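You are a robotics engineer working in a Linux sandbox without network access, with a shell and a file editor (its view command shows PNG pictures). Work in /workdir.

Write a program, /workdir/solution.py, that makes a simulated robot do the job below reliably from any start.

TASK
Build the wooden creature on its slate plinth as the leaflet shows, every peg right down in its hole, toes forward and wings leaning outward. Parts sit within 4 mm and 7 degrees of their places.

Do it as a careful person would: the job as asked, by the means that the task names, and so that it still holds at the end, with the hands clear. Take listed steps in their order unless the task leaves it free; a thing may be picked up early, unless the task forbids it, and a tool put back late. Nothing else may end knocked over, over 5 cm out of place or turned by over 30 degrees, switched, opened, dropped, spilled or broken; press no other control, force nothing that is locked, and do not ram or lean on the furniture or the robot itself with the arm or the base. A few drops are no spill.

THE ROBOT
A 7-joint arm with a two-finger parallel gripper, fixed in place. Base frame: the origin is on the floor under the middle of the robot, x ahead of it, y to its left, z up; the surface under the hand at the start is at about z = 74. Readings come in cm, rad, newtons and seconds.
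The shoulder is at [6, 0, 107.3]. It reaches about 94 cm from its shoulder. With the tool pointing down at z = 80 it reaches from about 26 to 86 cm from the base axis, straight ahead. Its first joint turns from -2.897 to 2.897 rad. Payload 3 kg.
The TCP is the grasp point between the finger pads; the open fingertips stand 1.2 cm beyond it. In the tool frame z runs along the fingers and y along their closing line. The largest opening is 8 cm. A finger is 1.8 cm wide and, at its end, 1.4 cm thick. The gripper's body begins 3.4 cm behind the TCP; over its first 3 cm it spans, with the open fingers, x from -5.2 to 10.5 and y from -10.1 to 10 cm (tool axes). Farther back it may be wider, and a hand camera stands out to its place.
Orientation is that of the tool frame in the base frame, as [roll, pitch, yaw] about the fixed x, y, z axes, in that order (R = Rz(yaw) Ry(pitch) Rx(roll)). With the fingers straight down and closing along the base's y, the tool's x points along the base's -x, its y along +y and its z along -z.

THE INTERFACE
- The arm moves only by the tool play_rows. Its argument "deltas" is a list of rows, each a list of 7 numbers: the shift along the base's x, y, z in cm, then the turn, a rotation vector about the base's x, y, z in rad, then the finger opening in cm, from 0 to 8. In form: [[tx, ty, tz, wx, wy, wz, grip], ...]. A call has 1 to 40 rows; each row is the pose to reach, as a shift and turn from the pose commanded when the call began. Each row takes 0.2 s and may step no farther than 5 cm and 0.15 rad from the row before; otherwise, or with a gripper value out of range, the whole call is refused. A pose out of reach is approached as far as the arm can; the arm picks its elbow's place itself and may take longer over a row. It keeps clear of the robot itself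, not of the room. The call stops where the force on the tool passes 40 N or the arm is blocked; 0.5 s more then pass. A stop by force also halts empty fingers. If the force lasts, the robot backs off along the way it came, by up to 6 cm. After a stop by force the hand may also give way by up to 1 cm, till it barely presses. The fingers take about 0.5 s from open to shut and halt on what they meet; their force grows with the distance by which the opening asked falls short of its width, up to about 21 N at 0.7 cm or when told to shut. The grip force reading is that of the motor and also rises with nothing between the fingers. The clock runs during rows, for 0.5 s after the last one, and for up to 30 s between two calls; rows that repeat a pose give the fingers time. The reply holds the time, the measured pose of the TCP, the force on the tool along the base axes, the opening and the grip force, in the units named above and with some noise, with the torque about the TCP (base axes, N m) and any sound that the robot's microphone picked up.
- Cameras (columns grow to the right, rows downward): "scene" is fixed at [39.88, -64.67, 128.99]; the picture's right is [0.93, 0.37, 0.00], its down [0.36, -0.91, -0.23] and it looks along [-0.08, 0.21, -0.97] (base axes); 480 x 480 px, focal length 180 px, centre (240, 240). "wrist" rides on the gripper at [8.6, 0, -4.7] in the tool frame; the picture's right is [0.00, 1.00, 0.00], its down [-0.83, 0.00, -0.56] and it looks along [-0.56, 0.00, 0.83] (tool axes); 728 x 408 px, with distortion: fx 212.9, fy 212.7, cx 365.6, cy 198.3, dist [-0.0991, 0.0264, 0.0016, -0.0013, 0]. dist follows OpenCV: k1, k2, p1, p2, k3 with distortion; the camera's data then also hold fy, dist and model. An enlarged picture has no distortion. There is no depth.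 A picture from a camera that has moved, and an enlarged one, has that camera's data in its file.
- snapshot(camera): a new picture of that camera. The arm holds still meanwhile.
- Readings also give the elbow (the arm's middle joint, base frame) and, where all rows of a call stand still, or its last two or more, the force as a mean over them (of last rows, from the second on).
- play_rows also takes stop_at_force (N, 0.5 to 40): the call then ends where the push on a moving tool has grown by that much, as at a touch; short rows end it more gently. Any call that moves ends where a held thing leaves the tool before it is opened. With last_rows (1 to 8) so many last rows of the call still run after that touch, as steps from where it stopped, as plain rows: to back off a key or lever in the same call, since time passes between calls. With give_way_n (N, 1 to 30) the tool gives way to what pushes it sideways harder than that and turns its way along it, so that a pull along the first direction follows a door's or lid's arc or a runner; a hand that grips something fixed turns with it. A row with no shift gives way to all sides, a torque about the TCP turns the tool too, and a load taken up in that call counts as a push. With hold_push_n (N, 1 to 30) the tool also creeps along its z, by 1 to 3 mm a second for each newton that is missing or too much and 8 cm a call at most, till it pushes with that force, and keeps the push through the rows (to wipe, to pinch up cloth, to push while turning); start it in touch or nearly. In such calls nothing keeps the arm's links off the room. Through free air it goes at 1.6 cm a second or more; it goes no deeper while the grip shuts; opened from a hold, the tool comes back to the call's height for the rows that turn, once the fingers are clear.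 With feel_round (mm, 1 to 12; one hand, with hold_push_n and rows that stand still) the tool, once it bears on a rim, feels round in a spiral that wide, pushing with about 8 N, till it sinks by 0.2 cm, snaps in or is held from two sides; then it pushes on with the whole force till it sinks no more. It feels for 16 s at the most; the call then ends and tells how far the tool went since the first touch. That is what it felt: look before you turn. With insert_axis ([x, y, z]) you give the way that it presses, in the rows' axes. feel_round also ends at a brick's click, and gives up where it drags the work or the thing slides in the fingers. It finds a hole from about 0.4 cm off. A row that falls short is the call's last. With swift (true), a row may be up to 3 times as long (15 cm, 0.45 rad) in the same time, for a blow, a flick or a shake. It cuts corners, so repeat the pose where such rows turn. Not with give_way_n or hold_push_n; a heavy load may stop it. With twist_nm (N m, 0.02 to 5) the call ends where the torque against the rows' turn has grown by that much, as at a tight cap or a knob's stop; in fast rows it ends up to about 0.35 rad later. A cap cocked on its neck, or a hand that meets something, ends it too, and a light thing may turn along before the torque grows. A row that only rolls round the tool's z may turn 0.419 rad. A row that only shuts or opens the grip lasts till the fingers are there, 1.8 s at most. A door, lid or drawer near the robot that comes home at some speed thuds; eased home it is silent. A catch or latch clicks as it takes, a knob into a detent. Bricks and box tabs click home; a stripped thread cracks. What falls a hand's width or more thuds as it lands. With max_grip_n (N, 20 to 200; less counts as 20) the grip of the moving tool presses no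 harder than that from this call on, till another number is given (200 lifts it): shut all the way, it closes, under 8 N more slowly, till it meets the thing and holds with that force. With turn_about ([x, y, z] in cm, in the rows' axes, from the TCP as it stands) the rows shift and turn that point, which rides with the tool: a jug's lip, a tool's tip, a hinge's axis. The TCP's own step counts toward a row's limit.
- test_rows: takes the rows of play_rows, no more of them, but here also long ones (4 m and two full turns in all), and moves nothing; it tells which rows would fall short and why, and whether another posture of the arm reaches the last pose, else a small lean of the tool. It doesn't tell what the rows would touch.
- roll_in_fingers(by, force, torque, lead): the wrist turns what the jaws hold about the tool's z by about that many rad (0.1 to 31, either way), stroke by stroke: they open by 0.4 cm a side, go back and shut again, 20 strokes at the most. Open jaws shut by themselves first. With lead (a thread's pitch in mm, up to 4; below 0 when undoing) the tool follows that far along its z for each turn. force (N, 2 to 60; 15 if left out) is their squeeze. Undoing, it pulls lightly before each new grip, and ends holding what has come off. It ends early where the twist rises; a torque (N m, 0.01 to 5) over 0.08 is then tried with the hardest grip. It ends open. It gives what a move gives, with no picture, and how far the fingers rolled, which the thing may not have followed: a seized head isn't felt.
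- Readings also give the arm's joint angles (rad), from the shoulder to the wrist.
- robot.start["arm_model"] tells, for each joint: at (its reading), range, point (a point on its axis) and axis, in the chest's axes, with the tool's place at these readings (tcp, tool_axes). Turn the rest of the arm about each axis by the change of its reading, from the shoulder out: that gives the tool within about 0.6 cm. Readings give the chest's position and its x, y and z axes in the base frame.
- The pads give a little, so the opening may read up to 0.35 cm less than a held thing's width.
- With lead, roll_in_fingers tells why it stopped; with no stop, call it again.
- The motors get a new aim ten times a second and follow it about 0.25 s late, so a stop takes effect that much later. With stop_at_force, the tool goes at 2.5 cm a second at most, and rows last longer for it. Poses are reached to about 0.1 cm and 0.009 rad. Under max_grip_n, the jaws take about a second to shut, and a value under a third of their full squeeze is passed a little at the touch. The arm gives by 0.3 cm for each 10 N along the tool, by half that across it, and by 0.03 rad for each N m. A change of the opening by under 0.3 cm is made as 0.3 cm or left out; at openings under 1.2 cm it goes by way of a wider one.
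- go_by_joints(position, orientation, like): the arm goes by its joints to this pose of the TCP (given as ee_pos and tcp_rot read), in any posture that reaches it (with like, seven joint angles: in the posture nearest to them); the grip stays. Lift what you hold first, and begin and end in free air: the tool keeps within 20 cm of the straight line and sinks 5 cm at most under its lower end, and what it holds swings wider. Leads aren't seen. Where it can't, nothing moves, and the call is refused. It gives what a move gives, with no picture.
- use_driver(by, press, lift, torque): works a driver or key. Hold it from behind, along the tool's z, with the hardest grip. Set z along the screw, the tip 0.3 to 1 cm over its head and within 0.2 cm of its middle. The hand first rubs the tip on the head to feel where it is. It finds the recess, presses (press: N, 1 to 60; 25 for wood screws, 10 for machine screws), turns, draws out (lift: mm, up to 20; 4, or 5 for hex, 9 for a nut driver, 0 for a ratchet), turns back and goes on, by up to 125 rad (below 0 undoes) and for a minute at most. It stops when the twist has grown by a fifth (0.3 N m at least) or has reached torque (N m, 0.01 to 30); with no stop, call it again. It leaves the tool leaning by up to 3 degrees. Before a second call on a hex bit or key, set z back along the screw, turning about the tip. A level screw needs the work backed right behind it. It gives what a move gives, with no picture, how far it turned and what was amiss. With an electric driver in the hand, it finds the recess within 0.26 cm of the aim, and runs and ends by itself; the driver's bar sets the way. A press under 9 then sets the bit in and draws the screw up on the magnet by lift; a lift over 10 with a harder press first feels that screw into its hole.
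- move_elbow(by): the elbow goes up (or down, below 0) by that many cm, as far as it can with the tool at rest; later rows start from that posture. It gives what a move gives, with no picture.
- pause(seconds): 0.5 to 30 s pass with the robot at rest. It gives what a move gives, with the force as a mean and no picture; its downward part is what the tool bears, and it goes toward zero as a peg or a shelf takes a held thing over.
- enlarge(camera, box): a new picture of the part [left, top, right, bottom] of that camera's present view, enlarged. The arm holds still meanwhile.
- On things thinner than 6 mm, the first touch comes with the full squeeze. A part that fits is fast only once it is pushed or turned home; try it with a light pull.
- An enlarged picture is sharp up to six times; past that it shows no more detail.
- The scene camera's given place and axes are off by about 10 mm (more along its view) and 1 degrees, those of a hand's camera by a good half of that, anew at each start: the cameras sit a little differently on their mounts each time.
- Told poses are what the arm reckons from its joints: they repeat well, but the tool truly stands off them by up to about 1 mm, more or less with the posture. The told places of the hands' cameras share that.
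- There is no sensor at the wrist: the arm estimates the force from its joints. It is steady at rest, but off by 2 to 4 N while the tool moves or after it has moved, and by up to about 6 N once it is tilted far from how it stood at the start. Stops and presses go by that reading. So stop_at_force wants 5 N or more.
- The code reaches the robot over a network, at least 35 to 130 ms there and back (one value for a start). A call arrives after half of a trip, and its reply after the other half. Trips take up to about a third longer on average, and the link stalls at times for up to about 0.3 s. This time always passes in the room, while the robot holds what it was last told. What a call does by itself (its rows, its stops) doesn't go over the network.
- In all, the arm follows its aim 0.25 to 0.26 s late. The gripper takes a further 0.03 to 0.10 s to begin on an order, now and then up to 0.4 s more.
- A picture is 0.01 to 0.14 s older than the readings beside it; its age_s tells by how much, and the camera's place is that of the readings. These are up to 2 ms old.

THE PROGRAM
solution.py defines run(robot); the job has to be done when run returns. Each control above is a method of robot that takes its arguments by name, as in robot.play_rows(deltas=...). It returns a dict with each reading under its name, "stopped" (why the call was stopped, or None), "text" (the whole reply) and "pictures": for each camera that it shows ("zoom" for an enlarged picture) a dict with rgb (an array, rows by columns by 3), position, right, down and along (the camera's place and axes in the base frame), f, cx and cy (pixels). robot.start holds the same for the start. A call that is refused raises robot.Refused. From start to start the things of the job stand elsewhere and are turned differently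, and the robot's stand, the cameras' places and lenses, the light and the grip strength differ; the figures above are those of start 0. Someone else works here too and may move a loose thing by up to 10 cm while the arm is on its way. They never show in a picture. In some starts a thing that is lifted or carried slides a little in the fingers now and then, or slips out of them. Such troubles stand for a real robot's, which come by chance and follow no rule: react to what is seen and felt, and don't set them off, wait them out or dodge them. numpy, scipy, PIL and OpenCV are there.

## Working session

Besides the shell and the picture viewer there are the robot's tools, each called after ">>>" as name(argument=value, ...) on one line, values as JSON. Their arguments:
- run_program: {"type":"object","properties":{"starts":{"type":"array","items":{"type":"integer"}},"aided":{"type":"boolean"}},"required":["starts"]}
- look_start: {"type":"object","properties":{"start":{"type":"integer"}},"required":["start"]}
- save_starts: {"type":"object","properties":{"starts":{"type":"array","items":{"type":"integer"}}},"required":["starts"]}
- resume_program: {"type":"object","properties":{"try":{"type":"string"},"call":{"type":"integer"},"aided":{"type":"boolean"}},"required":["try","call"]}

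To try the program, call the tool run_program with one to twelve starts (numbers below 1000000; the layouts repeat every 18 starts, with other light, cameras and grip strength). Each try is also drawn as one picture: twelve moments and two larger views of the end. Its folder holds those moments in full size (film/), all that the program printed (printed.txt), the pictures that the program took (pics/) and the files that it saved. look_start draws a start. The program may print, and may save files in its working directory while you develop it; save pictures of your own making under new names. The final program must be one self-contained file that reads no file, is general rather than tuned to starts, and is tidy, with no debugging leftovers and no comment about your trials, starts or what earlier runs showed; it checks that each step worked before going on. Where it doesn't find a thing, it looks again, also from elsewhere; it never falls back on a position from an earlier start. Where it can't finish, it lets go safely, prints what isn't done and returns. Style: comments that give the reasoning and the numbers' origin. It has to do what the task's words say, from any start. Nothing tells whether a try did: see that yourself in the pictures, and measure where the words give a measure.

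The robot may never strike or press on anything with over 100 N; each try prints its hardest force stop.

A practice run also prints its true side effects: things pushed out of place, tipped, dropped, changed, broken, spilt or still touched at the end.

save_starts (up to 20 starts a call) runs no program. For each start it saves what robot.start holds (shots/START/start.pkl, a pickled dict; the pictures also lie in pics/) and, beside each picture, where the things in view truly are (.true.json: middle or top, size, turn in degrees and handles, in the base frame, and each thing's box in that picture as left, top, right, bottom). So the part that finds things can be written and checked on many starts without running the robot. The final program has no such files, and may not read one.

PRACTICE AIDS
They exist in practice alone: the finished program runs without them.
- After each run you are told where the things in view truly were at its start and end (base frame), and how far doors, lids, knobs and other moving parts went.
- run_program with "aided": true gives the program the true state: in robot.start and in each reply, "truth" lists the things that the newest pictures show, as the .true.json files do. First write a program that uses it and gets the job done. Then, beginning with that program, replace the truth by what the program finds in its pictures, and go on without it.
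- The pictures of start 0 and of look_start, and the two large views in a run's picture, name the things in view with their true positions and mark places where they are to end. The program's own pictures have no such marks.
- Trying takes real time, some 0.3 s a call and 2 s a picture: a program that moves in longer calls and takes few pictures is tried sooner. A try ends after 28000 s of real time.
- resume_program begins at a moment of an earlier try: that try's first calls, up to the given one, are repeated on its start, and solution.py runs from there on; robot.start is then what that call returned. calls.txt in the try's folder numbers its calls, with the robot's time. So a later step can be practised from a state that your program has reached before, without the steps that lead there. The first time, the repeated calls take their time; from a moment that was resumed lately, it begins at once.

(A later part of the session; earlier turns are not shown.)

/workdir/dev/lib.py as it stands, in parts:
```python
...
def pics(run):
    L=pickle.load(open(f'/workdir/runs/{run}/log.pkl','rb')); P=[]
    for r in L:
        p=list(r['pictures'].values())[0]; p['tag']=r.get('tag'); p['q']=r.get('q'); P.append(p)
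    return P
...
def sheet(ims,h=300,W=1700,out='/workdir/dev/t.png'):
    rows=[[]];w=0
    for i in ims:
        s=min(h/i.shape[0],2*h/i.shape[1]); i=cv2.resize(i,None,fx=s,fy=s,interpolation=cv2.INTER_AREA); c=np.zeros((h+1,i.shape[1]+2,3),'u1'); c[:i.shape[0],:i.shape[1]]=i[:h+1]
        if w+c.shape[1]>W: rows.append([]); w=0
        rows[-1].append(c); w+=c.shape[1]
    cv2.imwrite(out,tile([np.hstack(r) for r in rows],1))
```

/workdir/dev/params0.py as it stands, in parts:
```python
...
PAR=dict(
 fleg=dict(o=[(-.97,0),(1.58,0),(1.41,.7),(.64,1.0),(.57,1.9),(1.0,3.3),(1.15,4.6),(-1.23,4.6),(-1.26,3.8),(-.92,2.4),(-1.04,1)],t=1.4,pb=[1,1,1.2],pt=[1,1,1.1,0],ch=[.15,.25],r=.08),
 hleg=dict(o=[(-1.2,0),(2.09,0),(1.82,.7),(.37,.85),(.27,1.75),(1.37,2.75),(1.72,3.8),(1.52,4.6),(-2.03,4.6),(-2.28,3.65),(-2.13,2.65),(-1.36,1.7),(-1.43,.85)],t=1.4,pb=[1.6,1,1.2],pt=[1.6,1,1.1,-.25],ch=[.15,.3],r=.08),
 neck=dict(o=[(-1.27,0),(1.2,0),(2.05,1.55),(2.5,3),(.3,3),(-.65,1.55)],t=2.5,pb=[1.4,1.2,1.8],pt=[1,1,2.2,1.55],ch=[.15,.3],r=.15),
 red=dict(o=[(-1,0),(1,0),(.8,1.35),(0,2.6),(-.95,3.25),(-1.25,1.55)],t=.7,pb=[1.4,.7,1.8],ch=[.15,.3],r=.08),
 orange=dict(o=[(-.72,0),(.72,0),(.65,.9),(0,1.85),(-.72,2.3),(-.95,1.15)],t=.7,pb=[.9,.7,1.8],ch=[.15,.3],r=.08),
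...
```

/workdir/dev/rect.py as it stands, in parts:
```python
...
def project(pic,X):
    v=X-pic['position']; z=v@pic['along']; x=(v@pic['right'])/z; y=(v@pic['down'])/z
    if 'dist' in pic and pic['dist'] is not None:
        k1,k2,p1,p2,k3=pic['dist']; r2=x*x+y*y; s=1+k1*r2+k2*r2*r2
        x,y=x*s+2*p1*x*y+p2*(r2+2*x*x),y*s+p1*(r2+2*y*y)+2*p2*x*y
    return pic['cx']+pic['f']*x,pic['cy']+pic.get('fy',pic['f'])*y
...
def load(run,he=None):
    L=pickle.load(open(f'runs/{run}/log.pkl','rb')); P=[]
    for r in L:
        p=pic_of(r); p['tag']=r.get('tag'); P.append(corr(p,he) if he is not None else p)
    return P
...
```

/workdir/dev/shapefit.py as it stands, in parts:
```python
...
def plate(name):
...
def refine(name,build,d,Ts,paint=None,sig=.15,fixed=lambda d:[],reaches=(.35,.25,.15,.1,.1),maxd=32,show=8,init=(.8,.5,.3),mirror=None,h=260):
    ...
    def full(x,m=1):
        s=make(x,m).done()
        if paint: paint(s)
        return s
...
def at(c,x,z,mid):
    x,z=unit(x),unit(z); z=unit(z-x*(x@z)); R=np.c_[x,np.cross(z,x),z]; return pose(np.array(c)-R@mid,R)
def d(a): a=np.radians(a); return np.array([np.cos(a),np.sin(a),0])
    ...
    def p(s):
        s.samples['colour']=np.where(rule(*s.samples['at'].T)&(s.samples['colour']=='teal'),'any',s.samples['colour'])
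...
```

```bash
cd /workdir && cat dev/base.py dev/lib.py dev/params0.py dev/shapefit.py
```

```text
import numpy as np, pickle
from scipy.spatial.transform import Rotation as Rot
def rpy(r): return Rot.from_euler('xyz',r).as_matrix()
def Rz(a): return Rot.from_rotvec([0,0,a]).as_matrix()
def Ry(a): return Rot.from_rotvec([0,a,0]).as_matrix()
def Rx(a): return Rot.from_rotvec([a,0,0]).as_matrix()
DOWN=np.diag([-1.,1,-1])
def skew(a): return np.array([[0,-a[2],a[1]],[a[2],0,-a[0]],[-a[1],a[0],0]])
class Kin:
    def __init__(s,st):
        m=st['arm_model']; C=np.array(st['chest axes']).T; c=np.array(st['chest position'])
        s.at=np.array(m['at']); s.lo,s.hi=np.array(m['range']).T
        s.pt=np.array(m['point'])@C.T+c; s.ax=np.array(m['axis'])@C.T; s.ax/=np.linalg.norm(s.ax,axis=1)[:,None]
        s.p0=C@m['tcp']+c; s.R0=Rot.from_matrix(C@np.array(m['tool_axes']).T).as_matrix(); s.K=np.array([skew(a) for a in s.ax])
    def fk(s,q):
        q=np.atleast_2d(q); n=len(q); R=np.tile(np.eye(3),(n,1,1)); t=np.zeros((n,3)); P=[];A=[]
        for i in range(7):
            P.append(R@s.pt[i]+t); A.append(R@s.ax[i])
            d=(q[:,i]-s.at[i])[:,None,None]
            R=R@(np.eye(3)+np.sin(d)*s.K[i]+(1-np.cos(d))*(s.K[i]@s.K[i])); t=P[-1]-R@s.pt[i]
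        return R@s.p0+t,R@s.R0,np.stack(P,1),np.stack(A,1)
    def solve(s,p,R,q,it=60):
        q=q.copy(); lo,hi=s.lo+.08,s.hi-.08
        for k in range(it):
            pp,RR,P,A=s.fk(q)
            e=np.c_[(p-pp)/30,Rot.from_matrix(R@RR.transpose(0,2,1)).as_rotvec()]
            J=np.concatenate([np.cross(A,pp[:,None]-P)/30,A],2).transpose(0,2,1)
            Ji=J.transpose(0,2,1)@np.linalg.inv(J@J.transpose(0,2,1)+1e-3*np.eye(6))
            z=(np.maximum(0,lo+.4-q)-np.maximum(0,q-hi+.4))*.8; z[:,2]-=.1*q[:,2]
            if k>it-8: z*=0
            dq=(Ji@(e-(J@z[...,None])[...,0])[...,None])[...,0]+z
            dq*=np.minimum(1,.5/np.abs(dq).max(1).clip(1e-9))[:,None]
            q=np.clip(q+dq,lo,hi)
        return q,np.linalg.norm(e,axis=1),P
    def ik(s,p,R,qc=None):
        a=np.arctan2(p[1],p[0]-6)
        S=np.array([[a+.3*np.sign(q5),.5,-.3*np.sign(q5),1.7,q5,q6,q7] for q5,q6 in((0,.9),(1.3,.9),(-1.3,.9),(2.4,.6),(-2.4,.6)) for q7 in(-2.8,-.8,1.2)])
        q,e,P=s.solve(np.array(p),R,S)
        c=(np.maximum(0,s.lo+.5-q)**2+np.maximum(0,q-s.hi+.5)**2).sum(1)*10+.3*q[:,2]**2+.1*q[:,4]**2+1e3*(e>.004)
        if qc is not None: c+=.03*((q-qc)**2).sum(1)
        k=c.argmin(); return q[k] if c[k]<1e3 else None
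class Arm:
    def __init__(s,robot):
        s.r=robot; s.kin=Kin(robot.start); s.g=8.; s.log=[]; s.sync(robot.start)
    def sync(s,r): s.last=r; s.p=np.array(r['ee_pos']); s.R=rpy(r['tcp_rot']); s.q=np.array(r['joint angles'])
    def go(s,p=None,R=None,g=None,v=4.,w=0.13,hold=1,**kw):
        p=s.p if p is None else np.array(p,float); R=s.R if R is None else R; g=s.g if g is None else g
        d=p-s.p; rv=Rot.from_matrix(R@s.R.T).as_rotvec()
        n=max(1,int(np.ceil(max(np.linalg.norm(d)/v,np.linalg.norm(rv)/w))))
        if n+hold>40:
            s.go(s.p+d/2,Rot.from_rotvec(rv/2).as_matrix()@s.R,g,v,w,0,**kw); return s.go(p,R,g,v,w,hold,**kw)
        rows=[[*(d*k/n),*(rv*k/n),g] for k in range(1,n+1)]
        rows+= [rows[-1]]*hold
        r=s.r.play_rows(deltas=[[float(x) for x in row] for row in rows],**kw); s.g=g; s.sync(r)
        if r['stopped'] or np.linalg.norm(s.p-p)>.4: print('STOP',r['stopped'],r['text'][-300:] if not r['stopped'] else '')
        else: s.p,s.R=p,R
        return r
    def jgo(s,p,R,q=None):
        q=s.kin.ik(p,R,s.q) if q is None else q
        if q is None: print('no ik'); return None
        try: r=s.r.go_by_joints(position=[float(x) for x in p],orientation=[float(x) for x in Rot.from_matrix(R).as_euler('xyz')],like=[float(x) for x in q])
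        except s.r.Refused as e: print('REFUSED',e); return None
        t0=s.last['t']; s.sync(r); print('jgo',round(r['t']-t0,1),np.round(s.p-p,2),np.round(s.q-q,2),np.round(q,2),r['stopped']); s.p,s.R=np.array(p,float),R; return r
    def snap(s,box=None,cam='wrist',tag=None):
        r=s.r.snapshot(camera=cam) if box is None else s.r.enlarge(camera=cam,box=[float(b) for b in box])
        r['tag']=tag; s.log.append(r); return r
    def save(s): pickle.dump(s.log,open('log.pkl','wb'))
CP=np.array([8.6,0,-4.7]); CA=np.array([-.56,0,.828])
def view(a,t,d,az,el,zooms=(2.5,),off=0.15,tag=None):
    """camera looks at t from distance d; az: heading of view, el: tilt of the line of sight from straight down"""
    R=Rz(az)@Ry(np.arcsin(.56)-el-off)@DOWN
    al=Rz(az)@np.array([np.sin(el),0,-np.cos(el)])
    p=np.array(t)-d*al-R@CP
    q=a.kin.ik(p,R,a.q)
    if q is None: print(tag,az,el,'no ik'); return
    if a.p[2]<93: a.go([a.p[0],a.p[1],94])
    if a.jgo([p[0],p[1],max(p[2],94)],R,q) is None: return
    a.go(p,R)
    for z in zooms:
        if z==1: r=a.snap(tag=(tag,az,el))
        else:
            cy=198.3-212.7*np.tan(off)
            r=a.snap([365.6-364/z,max(0,cy-204/z),365.6+364/z,max(0,cy-204/z)+408/z],tag=(tag,az,el))
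def scene_box(pic,t,half):
    v=np.array(t)-pic['position']; z=v@pic['along']; u=pic['cx']+pic['f']*(v@pic['right'])/z; w=pic['cy']+pic['f']*(v@pic['down'])/z; h=pic['f']*half/z
    return [max(0,u-h),max(0,w-h),min(480,u+h),min(480,w+h)]
import sys,glob,pickle
sys.path.insert(0,'/workdir/dev')
def src(*pre):
    g={}
    for f in sorted(glob.glob('/workdir/dev/src/*.py')):
        if not pre or f.split('/')[-1][:2] in pre: exec(compile(open(f).read(),f,'exec'),g)
    return {k:v for k,v in g.items() if not k.startswith('__')}
import numpy as np, cv2
np.set_printoptions(suppress=True,linewidth=200,precision=3)
from rect import tile
def pics(run):
    L=pickle.load(open(f'/workdir/runs/{run}/log.pkl','rb')); P=[]
    for r in L:
        p=list(r['pictures'].values())[0]; p['tag']=r.get('tag'); p['q']=r.get('q'); P.append(p)
    return P
def overlay(G,view,items,reach=.1,sc=1.5,crop=True,pad=25):
    im=np.clip(cv2.resize(view.rgb,None,fx=sc,fy=sc)*1.3,0,255).astype('u1')[...,::-1].copy(); U=[]
    for shape,T in items:
        k,at,found,n,w=G['match_edges'](view,shape,T,reach); u=view.project(G['carry'](T,at))[0]; U.append(u)
        for a,b,ww in zip(u,found,w):
            ok=ww>.3 and np.linalg.norm(a-b)*view.project(T[:3,3])[1]/view.f<.06
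            cv2.circle(im,tuple(((a+.5)*sc*16-8).astype(int)),20,(0,255,0) if ok else (0,0,255),-1,cv2.LINE_AA,4)
    U=np.vstack(U)
    if crop and len(U):
        a=np.maximum((U.min(0)*sc-pad).astype(int),0); b=(U.max(0)*sc+pad).astype(int); im=im[a[1]:b[1],a[0]:b[0]]
    return im
def sheet(ims,h=300,W=1700,out='/workdir/dev/t.png'):
    rows=[[]];w=0
    for i in ims:
        s=min(h/i.shape[0],2*h/i.shape[1]); i=cv2.resize(i,None,fx=s,fy=s,interpolation=cv2.INTER_AREA); c=np.zeros((h+1,i.shape[1]+2,3),'u1'); c[:i.shape[0],:i.shape[1]]=i[:h+1]
        if w+c.shape[1]>W: rows.append([]); w=0
        rows[-1].append(c); w+=c.shape[1]
    cv2.imwrite(out,tile([np.hstack(r) for r in rows],1))
import numpy as np
PAR=dict(
 fleg=dict(o=[(-.97,0),(1.58,0),(1.41,.7),(.64,1.0),(.57,1.9),(1.0,3.3),(1.15,4.6),(-1.23,4.6),(-1.26,3.8),(-.92,2.4),(-1.04,1)],t=1.4,pb=[1,1,1.2],pt=[1,1,1.1,0],ch=[.15,.25],r=.08),
 hleg=dict(o=[(-1.2,0),(2.09,0),(1.82,.7),(.37,.85),(.27,1.75),(1.37,2.75),(1.72,3.8),(1.52,4.6),(-2.03,4.6),(-2.28,3.65),(-2.13,2.65),(-1.36,1.7),(-1.43,.85)],t=1.4,pb=[1.6,1,1.2],pt=[1.6,1,1.1,-.25],ch=[.15,.3],r=.08),
 neck=dict(o=[(-1.27,0),(1.2,0),(2.05,1.55),(2.5,3),(.3,3),(-.65,1.55)],t=2.5,pb=[1.4,1.2,1.8],pt=[1,1,2.2,1.55],ch=[.15,.3],r=.15),
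 red=dict(o=[(-1,0),(1,0),(.8,1.35),(0,2.6),(-.95,3.25),(-1.25,1.55)],t=.7,pb=[1.4,.7,1.8],ch=[.15,.3],r=.08),
 orange=dict(o=[(-.72,0),(.72,0),(.65,.9),(0,1.85),(-.72,2.3),(-.95,1.15)],t=.7,pb=[.9,.7,1.8],ch=[.15,.3],r=.08),
 wing=dict(o=[(-1.23,0),(1.23,0),(1.35,1.84),(.95,4.35),(-.03,6.53),(-2.23,7.78),(-5.23,7.9),(-4.28,6.42),(-4.57,4.98),(-3.26,4.6),(-3.06,3.15),(-1.86,2.71),(-1.26,1.47)],t=.7,lean=.27,pb=[1.8,.6,1.8],ch=[.12,.25],r=.06),
 tail=dict(o=[(-1.5,0),(.8,0),(.25,1.1),(-1.3,1.2),(-2.4,1.8),(-3.1,2.6),(-3.15,3.2),(-4.47,3.02),(-3.95,1.55),(-2.6,.35)],
    o2=[(-4.47,3.02),(-3.08,3.43),(-2,4.85),(-2.87,4.97),(-2.53,6.77),(-3.58,6.18),(-4.25,7.7),(-4.67,6.23),(-5.83,6.85),(-5.2,5.13),(-6.25,5.2),(-5.53,3.68)],t=1.2,pb=[1.2,1,1.8],ch=[.15,.3],r=.08),
)
from lib import *
G=src('10','30'); globals().update(G)
from scipy.optimize import least_squares
from params0 import PAR
he=np.load('/workdir/dev/he3.npy'); M=pose(he[:3],turn(he[3:]))
P=[p for r in('009_start3','010_start3') for p in pics(r) if isinstance(p['tag'],(tuple,str)) and p['rgb'].shape[1]==728]
VS=[View(p,M,(115,116,114)) for p in P]
def flat(d):
    return np.concatenate([np.ravel(v) for v in d.values()]).astype(float)
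def unflat(d,x):
    o={};k=0
    for n,v in d.items():
        m=np.size(v); o[n]=x[k:k+m].reshape(np.shape(v)) if np.shape(v) else x[k]; k+=m
    return o
def plate(name):
    def b(d):
        s=Shape({'red':'red','orange':'orange','wing':'purple'}.get(name,'teal'))
        o=np.array(d['o']); 
        s.plate(o,d['t'],rounding=d['r'],lean=d.get('lean',0))
        if 'o2' in d: s.plate(d['o2'],d['t'],'orange',rounding=d['r'])
        s.peg(d['pb'][0],d['pb'][1],0,-d['pb'][2],chamfer=d['ch'])
        if 'pt' in d: h=o[:,1].max(); h=d['h'] if 'h' in d else h; s.peg(d['pt'][0],d['pt'][1],h,h+d['pt'][2],d['pt'][3],chamfer=d['ch'])
        return s
    return b
def refine(name,build,d,Ts,paint=None,sig=.15,fixed=lambda d:[],reaches=(.35,.25,.15,.1,.1),maxd=32,show=8,init=(.8,.5,.3),mirror=None,h=260):
    x0=flat(d); x=x0.copy(); n=len(x); Ts=list(Ts); mirror=mirror or [1]*len(Ts)
    def make(x,m=1):
        dd=unflat(d,x)
        if m<0: dd['lean']=-dd['lean']
        return build(dd)
    def full(x,m=1):
        s=make(x,m).done()
        if paint: paint(s)
        return s
    use=[]
    for j,T in enumerate(Ts):
        s=full(x,mirror[j]); c=carry(T,s.middle)
        vs=[v for v in VS if v.shows(v.project(c)[0],50) and 5<v.project(c)[1]<maxd and v.f/v.project(c)[1]>22]
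        Ts[j],a=fit(s,T,vs,init,spread=(.3,.3,.3,.1,.1,.1)); use+=[(j,v) for v in vs]
    off=np.zeros((len(use),3))
    for reach in reaches:
        S={m:full(x,m) for m in set(mirror)}; ms=[]
        for (j,v),o in zip(use,off):
            s=S[mirror[j]]; k,at,f,nn,w=match_edges(v,s,shifted(Ts[j],o),reach); ms.append((s.samples['edge'][k],s.samples['t'][k],at-s.samples['at'][k],f,nn,w))
        def res(y):
            E={m:make(y[:n],m).edges for m in set(mirror)}; AB={m:(np.array([e[0] for e in E[m]]),np.array([e[1] for e in E[m]])) for m in E}; out=[]
            TT=[shifted(turned_about(T,turn(y[n+6*j+3:n+6*j+6]),T[:3,3]),y[n+6*j:n+6*j+3]) for j,T in enumerate(Ts)]; O=y[n+6*len(Ts):].reshape(-1,3)
            for (j,v),o,(e,t,dl,f,nn,w) in zip(use,O,ms):
                A,B=AB[mirror[j]]; u,dp=v.project(carry(TT[j],A[e]+t*(B-A)[e]+dl)+o); r=((f-u)*nn).sum(1)*dp/v.f; c=max(.25*reach,.025)
                out.append(w*np.sign(r)*c*np.sqrt(np.log1p((r/c)**2))/.05)
            return np.concatenate(out+[(y[:n]-x0)/sig,O.ravel()/.025,np.array(fixed(unflat(d,y[:n])))/.003]),TT,O
        s=least_squares(lambda y:res(y)[0],np.r_[x,np.zeros(6*len(Ts)),off.ravel()],max_nfev=7); x=s.x[:n]; _,Ts,off=res(s.x)
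    dd=unflat(d,x); print('==',name,len(use),'views')
    for k,v in dd.items(): print(' ',k,np.round(v,2).tolist())
    for j,T in enumerate(Ts):
        s=full(x,mirror[j]); print('  mid',carry(T,s.middle),'o',T[:3,3],'x',T[:3,0],'z',T[:3,2],'size',np.ptp(s.corners,axis=0),'low',carry(T,s.corners)[:,2].min().round(2),'agree',round(fit(s,T,[v for i,v in use if i==j],(.1,))[1],2))
    pickle.dump((dd,Ts),open(f'/workdir/dev/fit_{name}.pkl','wb'))
    order=sorted(range(len(use)),key=lambda i:-use[i][1].f)[:show]
    return [overlay(G,use[i][1],[(full(x,mirror[use[i][0]]),shifted(Ts[use[i][0]],off[i]))]) for i in order]
def at(c,x,z,mid):
    x,z=unit(x),unit(z); z=unit(z-x*(x@z)); R=np.c_[x,np.cross(z,x),z]; return pose(np.array(c)-R@mid,R)
def d(a): a=np.radians(a); return np.array([np.cos(a),np.sin(a),0])
def anyc(rule):
    def p(s):
        s.samples['colour']=np.where(rule(*s.samples['at'].T)&(s.samples['colour']=='teal'),'any',s.samples['colour'])
    return p
if __name__=='__main__':
    ims=[]
    for nm in sys.argv[1:]:
        D=PAR[nm]
        if nm=='fleg': ims+=refine(nm,plate(nm),dict(D,h=4.6),[at([67.7,-4.1,75.3],-d(49),d(-41),[.15,0,2.25]),at([70.9,30.9,75.3],-d(29),d(-61),[.15,0,2.25])],anyc(lambda x,y,z:(x>.3)&(z<.65)),fixed=lambda d:[d['o'][0,1],d['o'][1,1],d['o'][6,1]-d['h'],d['o'][7,1]-d['h']],show=5)
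        if nm=='hleg': ims+=refine(nm,plate(nm),dict(D,h=4.6),[at([74.8,9.9,78.05],-d(-25),EZ,[-.1,0,2.25])],anyc(lambda x,y,z:(x>.7)&(z<.65)),fixed=lambda d:[d['o'][0,1],d['o'][1,1],d['o'][7,1]-d['h'],d['o'][8,1]-d['h']],show=5)
        if nm=='neck': ims+=refine(nm,plate(nm),dict(D,h=3.),[at([70.7,23.5,75.85],-d(-2),d(-92),[.6,0,1.7])],anyc(lambda x,y,z:x-.43*z>.6),fixed=lambda d:[d['o'][0,1],d['o'][1,1],d['o'][3,1]-d['h'],d['o'][4,1]-d['h']],show=5)
    sheet(ims,280)
```

```bash
cd /workdir && cat dev/rect.py dev/cal1.py; head -60 dev/truths.txt; python -c "
import sys; sys.path.insert(0,'dev')
from lib import *
for r in ('009_start3','010_start3'):
    P=pics(r); print(r,[(i,p['tag'] if not isinstance(p['tag'],tuple) else (p['tag'][0],round(p['tag'][1],1),round(p['tag'][2],1))) for i,p in enumerate(P)])
"
```

```text
import numpy as np, cv2, pickle
from scipy.spatial.transform import Rotation as Rot
def pic_of(r): return list(r['pictures'].values())[0]
def project(pic,X):
    v=X-pic['position']; z=v@pic['along']; x=(v@pic['right'])/z; y=(v@pic['down'])/z
    if 'dist' in pic and pic['dist'] is not None:
        k1,k2,p1,p2,k3=pic['dist']; r2=x*x+y*y; s=1+k1*r2+k2*r2*r2
        x,y=x*s+2*p1*x*y+p2*(r2+2*x*x),y*s+p1*(r2+2*y*y)+2*p2*x*y
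    return pic['cx']+pic['f']*x,pic['cy']+pic.get('fy',pic['f'])*y
def rect(pic,o,ex,ey,xr,yr,s=40,grid=1,off=-.5,gain=1.):
    """image of the plane o+x*ex+y*ey, y up"""
    xs=xr[0]+(np.arange(int((xr[1]-xr[0])*s))+.5)/s; ys=yr[1]-(np.arange(int((yr[1]-yr[0])*s))+.5)/s
    X=np.array(o)+xs[None,:,None]*np.array(ex)+ys[:,None,None]*np.array(ey)
    u,v=project(pic,X)
    im=cv2.remap(pic['rgb'],(u+off).astype('f4'),(v+off).astype('f4'),cv2.INTER_CUBIC)[...,::-1].copy()
    im=np.clip(im*gain,0,255).astype('u1')
    if grid:
        ov=im.copy()
        for x in np.arange(np.ceil(xr[0]/grid)*grid,xr[1],grid):
            c=int(round((x-xr[0])*s-.5)); cv2.line(ov,(c,0),(c,im.shape[0]),(255,255,255),1)
        for y in np.arange(np.ceil(yr[0]/grid)*grid,yr[1],grid):
            c=int(round((yr[1]-y)*s-.5)); cv2.line(ov,(0,c),(im.shape[1],c),(255,255,255),1)
        im=cv2.addWeighted(im,.7,ov,.3,0)
        for x in np.arange(np.ceil(xr[0]),xr[1],max(1,grid)): cv2.putText(im,f'{x:g}',(int((x-xr[0])*s)+2,12),0,.4,(0,255,255),1)
        for y in np.arange(np.ceil(yr[0]),yr[1],max(1,grid)): cv2.putText(im,f'{y:g}',(2,int((yr[1]-y)*s)-2),0,.4,(0,255,255),1)
    return im
def tile(ims,cols):
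    h=max(i.shape[0] for i in ims); w=max(i.shape[1] for i in ims); o=[]
    for i in ims:
        c=np.zeros((h,w,3),'u1'); c[:i.shape[0],:i.shape[1]]=i; o.append(c)
    while len(o)%cols: o.append(np.zeros((h,w,3),'u1'))
    return np.vstack([np.hstack(o[k:k+cols]) for k in range(0,len(o),cols)])
def corr(p,h):
    A=np.c_[p['right'],p['down'],p['along']]; A=Rot.from_matrix(A).as_matrix(); B=A@Rot.from_rotvec(h[3:6]).as_matrix()
    q=dict(p); q['position']=p['position']+A@h[:3]; q['right'],q['down'],q['along']=B.T; return q
def load(run,he=None):
    L=pickle.load(open(f'runs/{run}/log.pkl','rb')); P=[]
    for r in L:
        p=pic_of(r); p['tag']=r.get('tag'); P.append(corr(p,he) if he is not None else p)
    return P
def show(P,idx,cols,sc=.66,crop=None,gain=1.3,out='dev/t.png'):
    ims=[]
    for i in idx:
        im=P[i]['rgb'][::-1,::-1,::-1]
        if crop: im=im[:,crop:-crop]
        im=np.clip(cv2.resize(im,None,fx=sc,fy=sc,interpolation=cv2.INTER_AREA)*gain,0,255).astype('u1'); cv2.putText(im,str(i),(3,14),0,.5,(0,255,255),1); ims.append(im)
    cv2.imwrite(out,tile(ims,cols))
from lib import *
G=src('10','30'); globals().update(G)
from scipy.optimize import least_squares
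pl=Shape('any').loft([rectangle(17,9.6,-2.6),rectangle(17,9.6,0)])
for y in(-1.5,1.5): pl.hole(rectangle(1.09,1.09,0,4,y)).hole(rectangle(1.69,1.09,0,-3.4,y))
pl.done()
P=[p for p in pics('010_start3') if p['tag']=='cal']
x=np.r_[-.31,.7,0,.003,.002,.004,58.5,7,77.2,0,0,np.pi/2]
def mk(x): return pose(x[:3],turn(x[3:6])),pose(x[6:9],turn(x[9:12]))
V=[View(p,grey=(115,116,114)) for p in P]
for reach in(.5,.3,.15,.1):
    M,T=mk(x)
    for v in V: v.T=v.told@M
    ms=[match_edges(v,pl,T,reach) for v in V]
    def res(x):
        M,T=mk(x); o=[]
        for v,(k,at,f,n,w) in zip(V,ms):
            u,d=v.project(carry(T,at),v.told@M); o.append(((f-u)*n).sum(1)*d/v.f*w)
        return np.concatenate(o)
    s=least_squares(res,x,loss='cauchy',f_scale=reach*.3); x=s.x; print(x,np.median(abs(s.fun)))
np.save('dev/he3.npy',x[:6])
M,T=mk(x)
for v,p in zip(V,P):
    v.T=v.told@M; T2,a=fit(pl,T,[v],(.15,.1),spread=(1,1,.03,.002,.002,.1)); print(T2[:3,3]-T[:3,3],turn_vector(T2[:3,:3]@T[:3,:3].T),round(a,2),p['q'].round(1))
sheet([overlay(G,v,[(pl,T)]) for v in V[:8]],220)
===== 0 16 [42.8, -40.0, 75.9] -135.0
big hind leg     [44.8, -51.7, 78.0] [4.5, 1.4, 6.9] -11.0 0 [74.6, 81.5] rel    6.9    9.7 yaw   124 
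big hind leg     [53.5, -51.5, 78.0] [4.5, 1.4, 6.9] -81.0 0 [74.6, 81.5] rel    0.6   15.7 yaw    54 
cream horn       [41.0, -25.5, 74.7] [1.4, 1.4, 4.9] -20.0 90 [73.7, 75.7] rel   -9.0  -11.5 yaw   115 
cream horn       [64.1, -33.2, 75.3] [1.4, 1.4, 4.9] -168.0 90 [74.6, 76.0] rel  -19.9   10.3 yaw   -33 
creature body    [26.5, -52.7, 77.1] [14.1, 5.6, 5.0] -135.0 0 [74.6, 79.6] rel   20.5   -2.5 yaw     0 
creature head    [35.6, -12.4, 75.7] [6.8, 3.8, 3.4] -110.0 0 [74.0, 77.4] rel  -14.4  -24.6 yaw    25 
creature neck    [73.5, -20.5, 75.8] [4.0, 2.5, 7.0] 63.0 90 [74.6, 77.1] rel  -35.5    7.9 yaw  -162 
left wing        [28.5, -69.9, 74.9] [6.8, 2.8, 9.7] 63.0 77 [72.4, 77.3] rel   31.3   11.0 yaw  -162 
orange crest     [18.0, -61.2, 76.6] [1.6, 0.7, 4.0] -135.0 0 [74.6, 78.6] rel   32.5   -2.5 yaw     0 
plumed tail      [43.2, -62.8, 79.7] [7.4, 1.2, 10.1] -135.0 1 [74.6, 84.8] rel   15.8   16.4 yaw     0 
red crest        [24.7, -67.2, 77.1] [2.2, 0.7, 5.0] -135.0 0 [74.6, 79.6] rel   32.0    6.4 yaw     0 
right wing       [82.0, -24.4, 75.1] [6.8, 2.8, 9.7] 143.0 112 [71.9, 78.2] rel  -38.7   16.7 yaw   -82 
slate plinth     [42.8, -40.0, 75.9] [17.0, 9.6, 2.6] -135.0 0 [74.6, 77.2] rel   -0.0    0.0 yaw     0 
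slim front leg   [61.7, -46.9, 75.3] [3.0, 1.4, 6.9] 62.0 90 [74.6, 76.0] rel   -8.5   18.2 yaw  -163 
slim front leg   [72.5, -28.6, 75.3] [3.0, 1.4, 6.9] -36.0 90 [74.6, 76.0] rel  -29.1   12.9 yaw    99 
yellow ruff      [59.0, -20.2, 75.9] [4.9, 4.9, 0.8] -135.0 0 [75.5, 76.3] rel  -25.5   -2.5 yaw     0 
===== 1 14 None None
big hind leg     [65.8, 18.2, 78.0] [4.5, 1.4, 6.9] 94.0 0 [74.6, 81.5]  
big hind leg     [79.8, -5.1, 78.0] [4.5, 1.4, 6.9] -34.0 0 [74.6, 81.5]  
cream horn       [45.2, 26.7, 74.7] [1.4, 1.4, 4.9] 67.0 90 [74.0, 75.4]  
creature body    [56.0, -8.6, 77.1] [14.1, 5.6, 5.0] -90.0 0 [74.6, 79.6]  
creature head    [55.5, 50.8, 76.1] [6.8, 3.8, 3.4] -138.0 14 [73.6, 78.7]  
creature neck    [68.6, 37.1, 75.8] [4.0, 2.5, 7.0] 179.0 90 [74.6, 77.1]  
left wing        [70.1, -16.0, 74.9] [6.8, 2.8, 9.7] 0.0 77 [72.4, 77.3]  
orange crest     [56.0, -20.6, 76.6] [1.6, 0.7, 4.0] -90.0 0 [74.6, 78.6]  
plumed tail      [75.0, -3.8, 79.7] [7.4, 1.2, 10.1] -90.0 1 [74.6, 84.8]  
red crest        [65.0, -20.1, 77.1] [2.2, 0.7, 5.0] -90.0 0 [74.6, 79.6]  
right wing       [71.7, 50.9, 75.0] [6.8, 2.8, 9.7] -135.0 111 [71.7, 78.2]  
slim front leg   [70.0, 7.7, 75.3] [3.0, 1.4, 6.9] 116.0 90 [74.6, 76.0]  
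slim front leg   [82.7, 42.1, 75.0] [3.0, 1.4, 6.9] -170.0 88 [74.0, 76.1]  
yellow ruff      [56.0, 37.5, 75.9] [4.9, 4.9, 0.8] -90.0 0 [75.5, 76.3]  
===== 2 13 None None
big hind leg     [68.2, 1.3, 78.0] [4.5, 1.4, 6.9] -100.0 0 [74.6, 81.5]  
big hind leg     [71.9, -3.9, 78.0] [4.5, 1.4, 6.9] 75.0 0 [74.6, 81.5]  
cream horn       [50.4, 38.2, 75.1] [1.4, 1.4, 4.9] 103.0 73 [73.5, 76.6]  
creature body    [56.0, -8.5, 77.1] [14.1, 5.6, 5.0] -90.0 0 [74.6, 79.6]  
creature head    [60.5, 26.8, 76.3] [6.8, 3.8, 3.4] -78.0 0 [74.6, 78.0]  
creature neck    [73.8, 46.4, 75.8] [4.0, 2.5, 7.0] -49.0 90 [74.6, 77.1]  
left wing        [79.9, -12.1, 74.6] [6.8, 2.8, 9.7] -168.0 74 [72.0, 77.3]  
plumed tail      [75.0, -3.8, 79.7] [7.4, 1.2, 10.1] -90.0 1 [74.6, 84.8]  
red crest        [65.0, -20.1, 77.1] [2.2, 0.7, 5.0] -90.0 0 [74.6, 79.6]  
right wing       [77.7, 36.7, 75.1] [6.8, 2.8, 9.7] 130.0 106 [72.5, 77.8]  
slim front leg   [65.4, 10.1, 75.3] [3.0, 1.4, 6.9] 0.0 90 [74.6, 76.0]  
slim front leg   [66.0, 37.8, 75.3] [3.0, 1.4, 6.9] -135.0 90 [74.6, 76.0]  
yellow ruff      [56.0, 37.5, 75.9] [4.9, 4.9, 0.8] -90.0 0 [75.5, 76.3]  
===== 3 16 [58.5, 7.0, 75.9] -90.0
big hind leg     [74.8, 9.9, 78.0] [4.5, 1.4, 6.9] -25.0 0 [74.6, 81.5] rel   -2.9   16.3 yaw    65 
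big hind leg     [80.1, -15.8, 78.0] [4.5, 1.4, 6.9] -43.0 0 [74.6, 81.5] rel   22.8   21.6 yaw    47 
cream horn       [60.8, 27.7, 75.3] [1.4, 1.4, 4.9] -61.0 90 [74.6, 76.0] rel  -20.7    2.3 yaw    29 
cream horn       [74.0, 47.3, 74.7] [1.4, 1.4, 4.9] -58.0 90 [73.7, 75.7] rel  -40.3   15.5 yaw    32 
creature body    [56.0, -13.6, 77.1] [14.1, 5.6, 5.0] -90.0 0 [74.6, 79.6] rel   20.6   -2.5 yaw     0 
creature head    [44.1, 33.5, 75.7] [6.8, 3.8, 3.4] -77.0 0 [74.0, 77.4] rel  -26.5  -14.4 yaw    13 
creature neck    [70.7, 23.5, 75.8] [4.0, 2.5, 7.0] -2.0 90 [74.6, 77.1] rel  -16.5   12.2 yaw    88 
left wing        [76.0, -2.6, 74.9] [6.8, 2.8, 9.7] -138.0 77 [72.4, 77.3] rel    9.6   17.5 yaw   -48 
orange crest     [56.0, -25.6, 76.6] [1.6, 0.7, 4.0] -90.0 0 [74.6, 78.6] rel   32.6   -2.5 yaw     0 
plumed tail      [75.0, -8.8, 79.7] [7.4, 1.2, 10.1] -90.0 1 [74.6, 84.8] rel   15.8   16.5 yaw     0 
red crest        [65.0, -25.1, 77.1] [2.2, 0.7, 5.0] -90.0 0 [74.6, 79.6] rel   32.1    6.5 yaw     0 
right wing       [64.1, 34.8, 75.7] [6.8, 2.8, 9.7] 0.0 96 [73.7, 77.6] rel  -27.8    5.6 yaw    90 
slate plinth     [58.5, 7.0, 75.9] [17.0, 9.6, 2.6] -90.0 0 [74.6, 77.2] rel    0.0    0.0 yaw     0 
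009_start3 [(0, 'y'), (1, 'y'), (2, 'yshut'), (3, 'x'), (4, 'x'), (5, 'xshut'), (6, '-y'), (7, '-y'), (8, '-yshut'), (9, '-x'), (10, '-x'), (11, '-xshut'), (12, ('orange', 0, 0.1)), (13, ('orange', -1.5, 0.9)), (14, ('orange', -0.6, 1.1)), (15, ('orange', 0.3, 1.1)), (16, ('orange', 1.5, 0.9)), (17, ('orange', 3.1, 0.5)), (18, ('red', 0, 0.1)), (19, ('red', -1.5, 0.9)), (20, ('red', -0.6, 1.1)), (21, ('red', 0.3, 1.1)), (22, ('red', 1.5, 0.9)), (23, ('red', 3.1, 0.5)), (24, ('body', 0, 0.1)), (25, ('body', -1.5, 0.9)), (26, ('body', -0.6, 1.1)), (27, ('body', 0.3, 1.1)), (28, ('body', 1.5, 0.9)), (29, ('body', 3.1, 0.5)), (30, ('tail', -1.5, 0.9)), (31, ('tail', -0.6, 1.1)), (32, ('tail', 0.3, 1.1)), (33, ('tail', 1.5, 0.9)), (34, ('fleg', 0, 0.1)), (35, ('fleg', -1.5, 0.9)), (36, ('fleg', -0.6, 1.1)), (37, ('fleg', 0.3, 1.1)), (38, ('fleg', 1.5, 0.9)), (39, ('lwing', -1.5, 0.9)), (40, ('lwing', -0.6, 1.1)), (41, ('lwing', 0.3, 1.1)), (42, ('lwing', 1.5, 0.9)), (43, ('hleg', -1.5, 0.9)), (44, ('hleg', -0.6, 1.1)), (45, ('hleg', 0.3, 1.1)), (46, ('hleg', 1.5, 0.9)), (47, ('neck', -1.5, 0.9)), (48, ('neck', -0.6, 1.1)), (49, ('neck', 0.3, 1.1)), (50, ('neck', 1.5, 0.9)), (51, ('horn', 0, 0.1)), (52, ('horn', -1.5, 0.9)), (53, ('horn', -0.6, 1.1)), (54, ('horn', 0.3, 1.1)), (55, ('horn', 1.5, 0.9)), (56, ('horn', 3.1, 0.5)), (57, ('rwing', 0, 0.1)), (58, ('rwing', -1.5, 0.9)), (59, ('rwing', -0.6, 1.1)), (60, ('rwing', 0.3, 1.1)), (61, ('rwing', 1.5, 0.9)), (62, ('rwing', 3.1, 0.5)), (63, ('ruff', 0, 0.1)), (64, ('ruff', -1.5, 0.9)), (65, ('ruff', -0.6, 1.1)), (66, ('ruff', 0.3, 1.1)), (67, ('ruff', 1.5, 0.9)), (68, ('ruff', 3.1, 0.5)), (69, ('head', 0, 0.1)), (70, ('head', -1.5, 0.9)), (71, ('head', 0.3, 1.1)), (72, ('head', 1.5, 0.9)), (73, ('head', 3.1, 0.5))]Traceback (most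 recent call last):
  File "<string>", line 5, in <module>
    P=pics(r); print(r,[(i,p['tag'] if not isinstance(p['tag'],tuple) else (p['tag'][0],round(p['tag'][1],1),round(p['tag'][2],1))) for i,p in enumerate(P)])
                                                                                                                   ~~~~~~~~^^^
IndexError: tuple index out of range
```

View /workdir/start0/pics/000_scene.png

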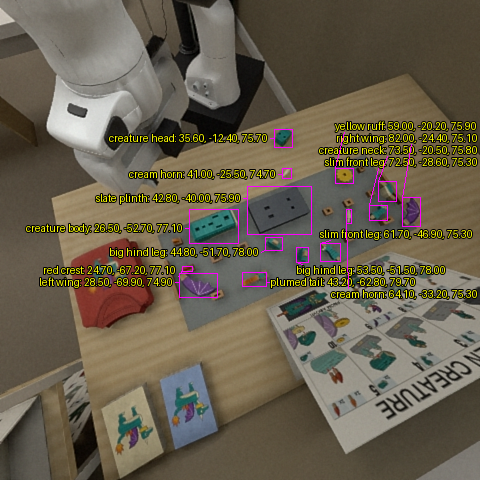

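```bash
cd /workdir && cat > dev/sf2.py <<'EOF'
from shapefit import *
ims=[]
for nm in sys.argv[1:]:
    D=PAR[nm]
    if nm=='red': ims+=refine(nm,plate(nm),D,[at([65,-25.1,77.1],EY,EZ,[-.1,0,.7])],fixed=lambda d:[d['o'][0,1],d['o'][1,1],d['pb'][2]-1.8],show=4)
    if nm=='orange': ims+=refine(nm,plate(nm),D,[at([56,-25.6,76.6],EY,EZ,[-.1,0,.2])],fixed=lambda d:[d['o'][0,1],d['o'][1,1],d['pb'][2]-1.8],show=4)
    if nm=='tail': ims+=refine(nm,plate(nm),D,[at([75,-8.8,79.7],EY,EZ,[-2.85,0,3.25])],fixed=lambda d:[d['o'][0,1],d['o'][1,1],d['pb'][2]-1.8],show=4,maxd=40)
sheet(ims,330)
EOF
cd dev && time python sf2.py red orange tail; python -c "
from lib import *
P=pics('010_start3'); print([(i,p['tag']) for i,p in enumerate(P)])"
```

```text
== red 8 views
  o [[-0.97, -0.0], [0.99, -0.0], [0.8, 1.33], [0.04, 2.48], [-0.86, 3.18], [-1.17, 1.38]]
  t 0.67
  pb [1.71, 0.66, 1.8]
  ch [-0.66, 0.3]
  r 0.08
  mid [ 65.005 -25.094  77.115] o [ 65.011 -25.092  76.426] x [-0.003  1.     0.003] z [-0.009 -0.003  1.   ] size [3.036 1.979 4.976] low 74.61 agree 0.88
== orange 10 views
  o [[-0.72, -0.0], [0.74, -0.0], [0.66, 0.92], [0.06, 1.73], [-0.61, 2.2], [-0.81, 1.06]]
  t 0.67
  pb [1.19, 0.61, 1.8]
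  ch [-0.67, 0.3]
  r 0.08
  mid [ 56.003 -25.589  76.618] o [ 56.003 -25.588  76.419] x [-0.002  1.     0.003] z [-0.001 -0.003  1.   ] size [2.523 1.942 3.998] low 74.61 agree 0.85
== tail 14 views
  o [[-1.21, -0.0], [1.06, 0.0], [0.44, 1.21], [-1.39, 1.52], [-2.48, 2.06], [-2.86, 2.55], [-3.09, 3.23], [-4.4, 2.8], [-3.86, 1.48], [-2.54, 0.35]]
  o2 [[-4.39, 3.4], [-3.17, 3.22], [-1.91, 4.93], [-2.88, 5.11], [-2.48, 6.96], [-3.62, 6.3], [-4.36, 8.0], [-4.82, 6.28], [-5.96, 6.99], [-5.38, 5.13], [-6.45, 5.26], [-5.48, 3.55]]
  t 1.18
  pb [1.11, 1.1, 1.8]
  ch [0.3, 0.4]
  r 0.08
  mid [75.022 -8.903 79.632] o [75.02  -6.269 76.479] x [-0.001  1.    -0.02 ] z [0.   0.02 1.  ] size [7.506 1.183 9.799] low 74.67 agree 0.75
[(0, 'cal'), (1, 'cal'), (2, 'cal'), (3, 'cal'), (4, 'cal'), (5, 'cal'), (6, 'cal'), (7, 'cal'), (8, 'cal'), (9, 'cal'), (10, 'cal'), (11, 'cal'), (12, 'board'), (13, 'board'), (14, 'board'), (15, 'board'), (16, 'board'), (17, 'board'), (18, 'board'), (19, 'board'), (20, 'board'), (21, 'neck'), (22, 'neck'), (23, 'neck'), (24, 'lwing'), (25, 'lwing'), (26, 'lwing'), (27, 'fleg2'), (28, 'fleg2'), (29, 'fleg2'), (30, 'tail'), (31, 'tail'), (32, 'tail'), (33, 'hleg'), (34, 'hleg'), (35, 'hleg'), (36, ('finger', 7.99)), (37, ('finger', 4.0)), (38, ('finger', 1.49)), (39, ('finger', 0.0))]
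real	0m16.123s
user	0m23.329s
sys	0m0.619s
```

View /workdir/dev/t.png

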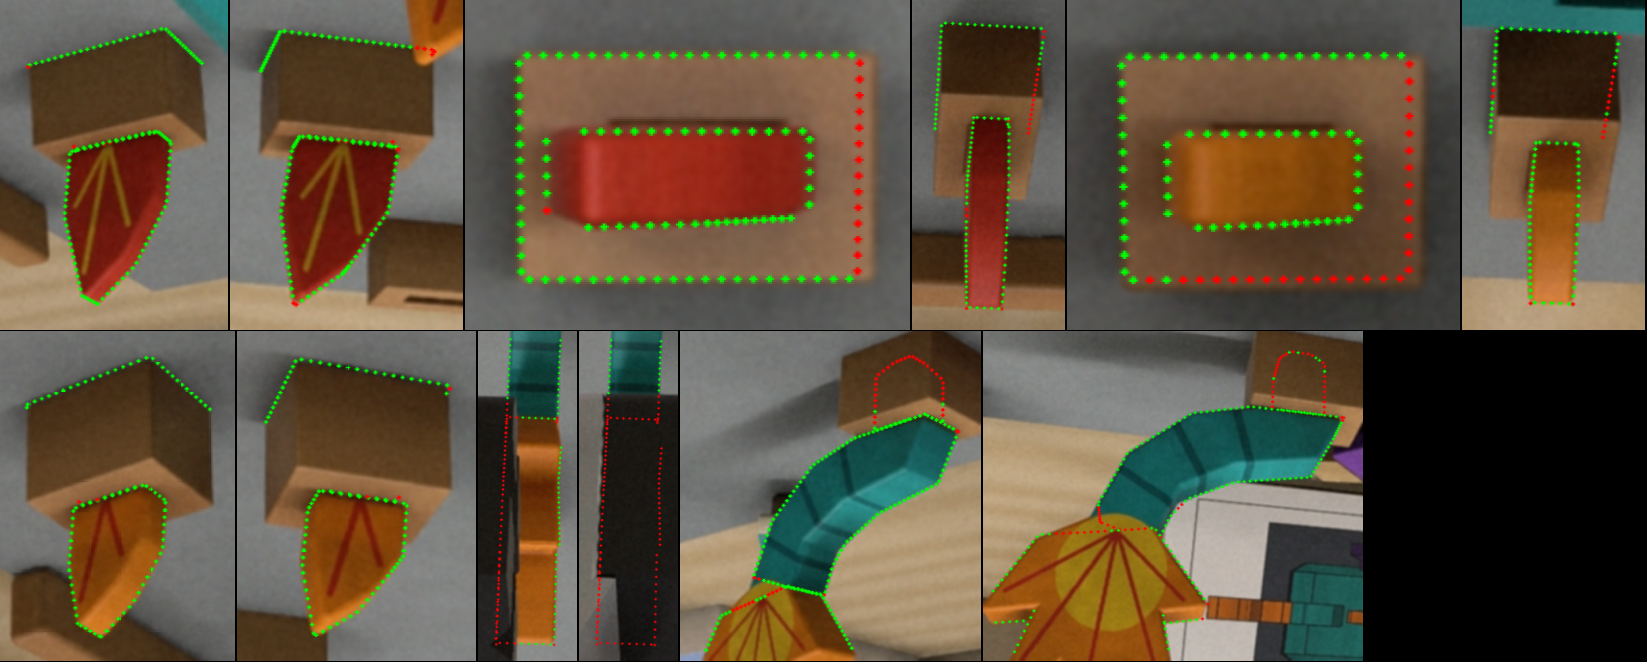

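```bash
cd /workdir && cat > dev/b1.py <<'EOF'
from rect import *
he=np.load('dev/he3.npy'); P=load('010_start3',he)
for i in range(12,21): print(i,P[i]['position'].round(1),P[i]['along'].round(2),round(P[i]['f']))
# plinth frame (mine): origin (58.5,7), x = base +y, y = base -x
ims=[]
z=76.4
xs=np.arange(-40,40,.05); ys=np.arange(9,-24,-.05)
X=np.stack(np.broadcast_arrays(58.5-ys[:,None],7+xs[None,:],z+0*xs[None,:]),-1)
best=np.full(X.shape[:2],1e9); out=np.zeros(X.shape[:2]+(3,),'u1')
for i in range(12,21):
    p=P[i]; u,v=project(p,X); d=np.linalg.norm(X[...,:2]-p['position'][:2],axis=-1); d[(u<1)|(u>726)|(v<1)|(v>406)]=1e9
    im=cv2.remap(p['rgb'],(u-.5).astype('f4'),(v-.5).astype('f4'),cv2.INTER_CUBIC); m=d<best; out[m]=im[m]; best[m]=d[m]
out=np.clip(out[...,::-1]*1.3,0,255).astype('u1').copy()
for x in range(-40,40,5): cv2.putText(out,str(x),(int((x+40)*20),12),0,.4,(0,255,255),1); cv2.line(out,(int((x+40)*20),0),(int((x+40)*20),25),(0,255,255),1)
for y in range(-20,9,5): cv2.putText(out,str(y),(2,int((9-y)*20)-2),0,.4,(0,255,255),1); cv2.line(out,(0,int((9-y)*20)),(25,int((9-y)*20)),(0,255,255),1)
cv2.imwrite('dev/t.png',out)
EOF
python dev/b1.py
```

```text
12 [ 57.4 -24.4  98.3] [ 0.56  0.01 -0.83] 453
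13 [ 71.4 -24.4  98.3] [ 0.56  0.01 -0.83] 453
14 [ 57.4 -10.4  98.2] [ 0.56  0.01 -0.83] 453
15 [ 71.4 -10.3  98.2] [ 0.56  0.01 -0.83] 453
16 [57.4  6.7 98.3] [ 0.56  0.01 -0.83] 453
17 [71.4  6.6 98.2] [ 0.56  0.01 -0.83] 453
18 [57.4 21.6 98.2] [ 0.56  0.01 -0.83] 453
19 [71.4 21.6 98.2] [ 0.56  0.01 -0.83] 453
20 [57.4 35.6 98.2] [ 0.56  0.01 -0.83] 453
```

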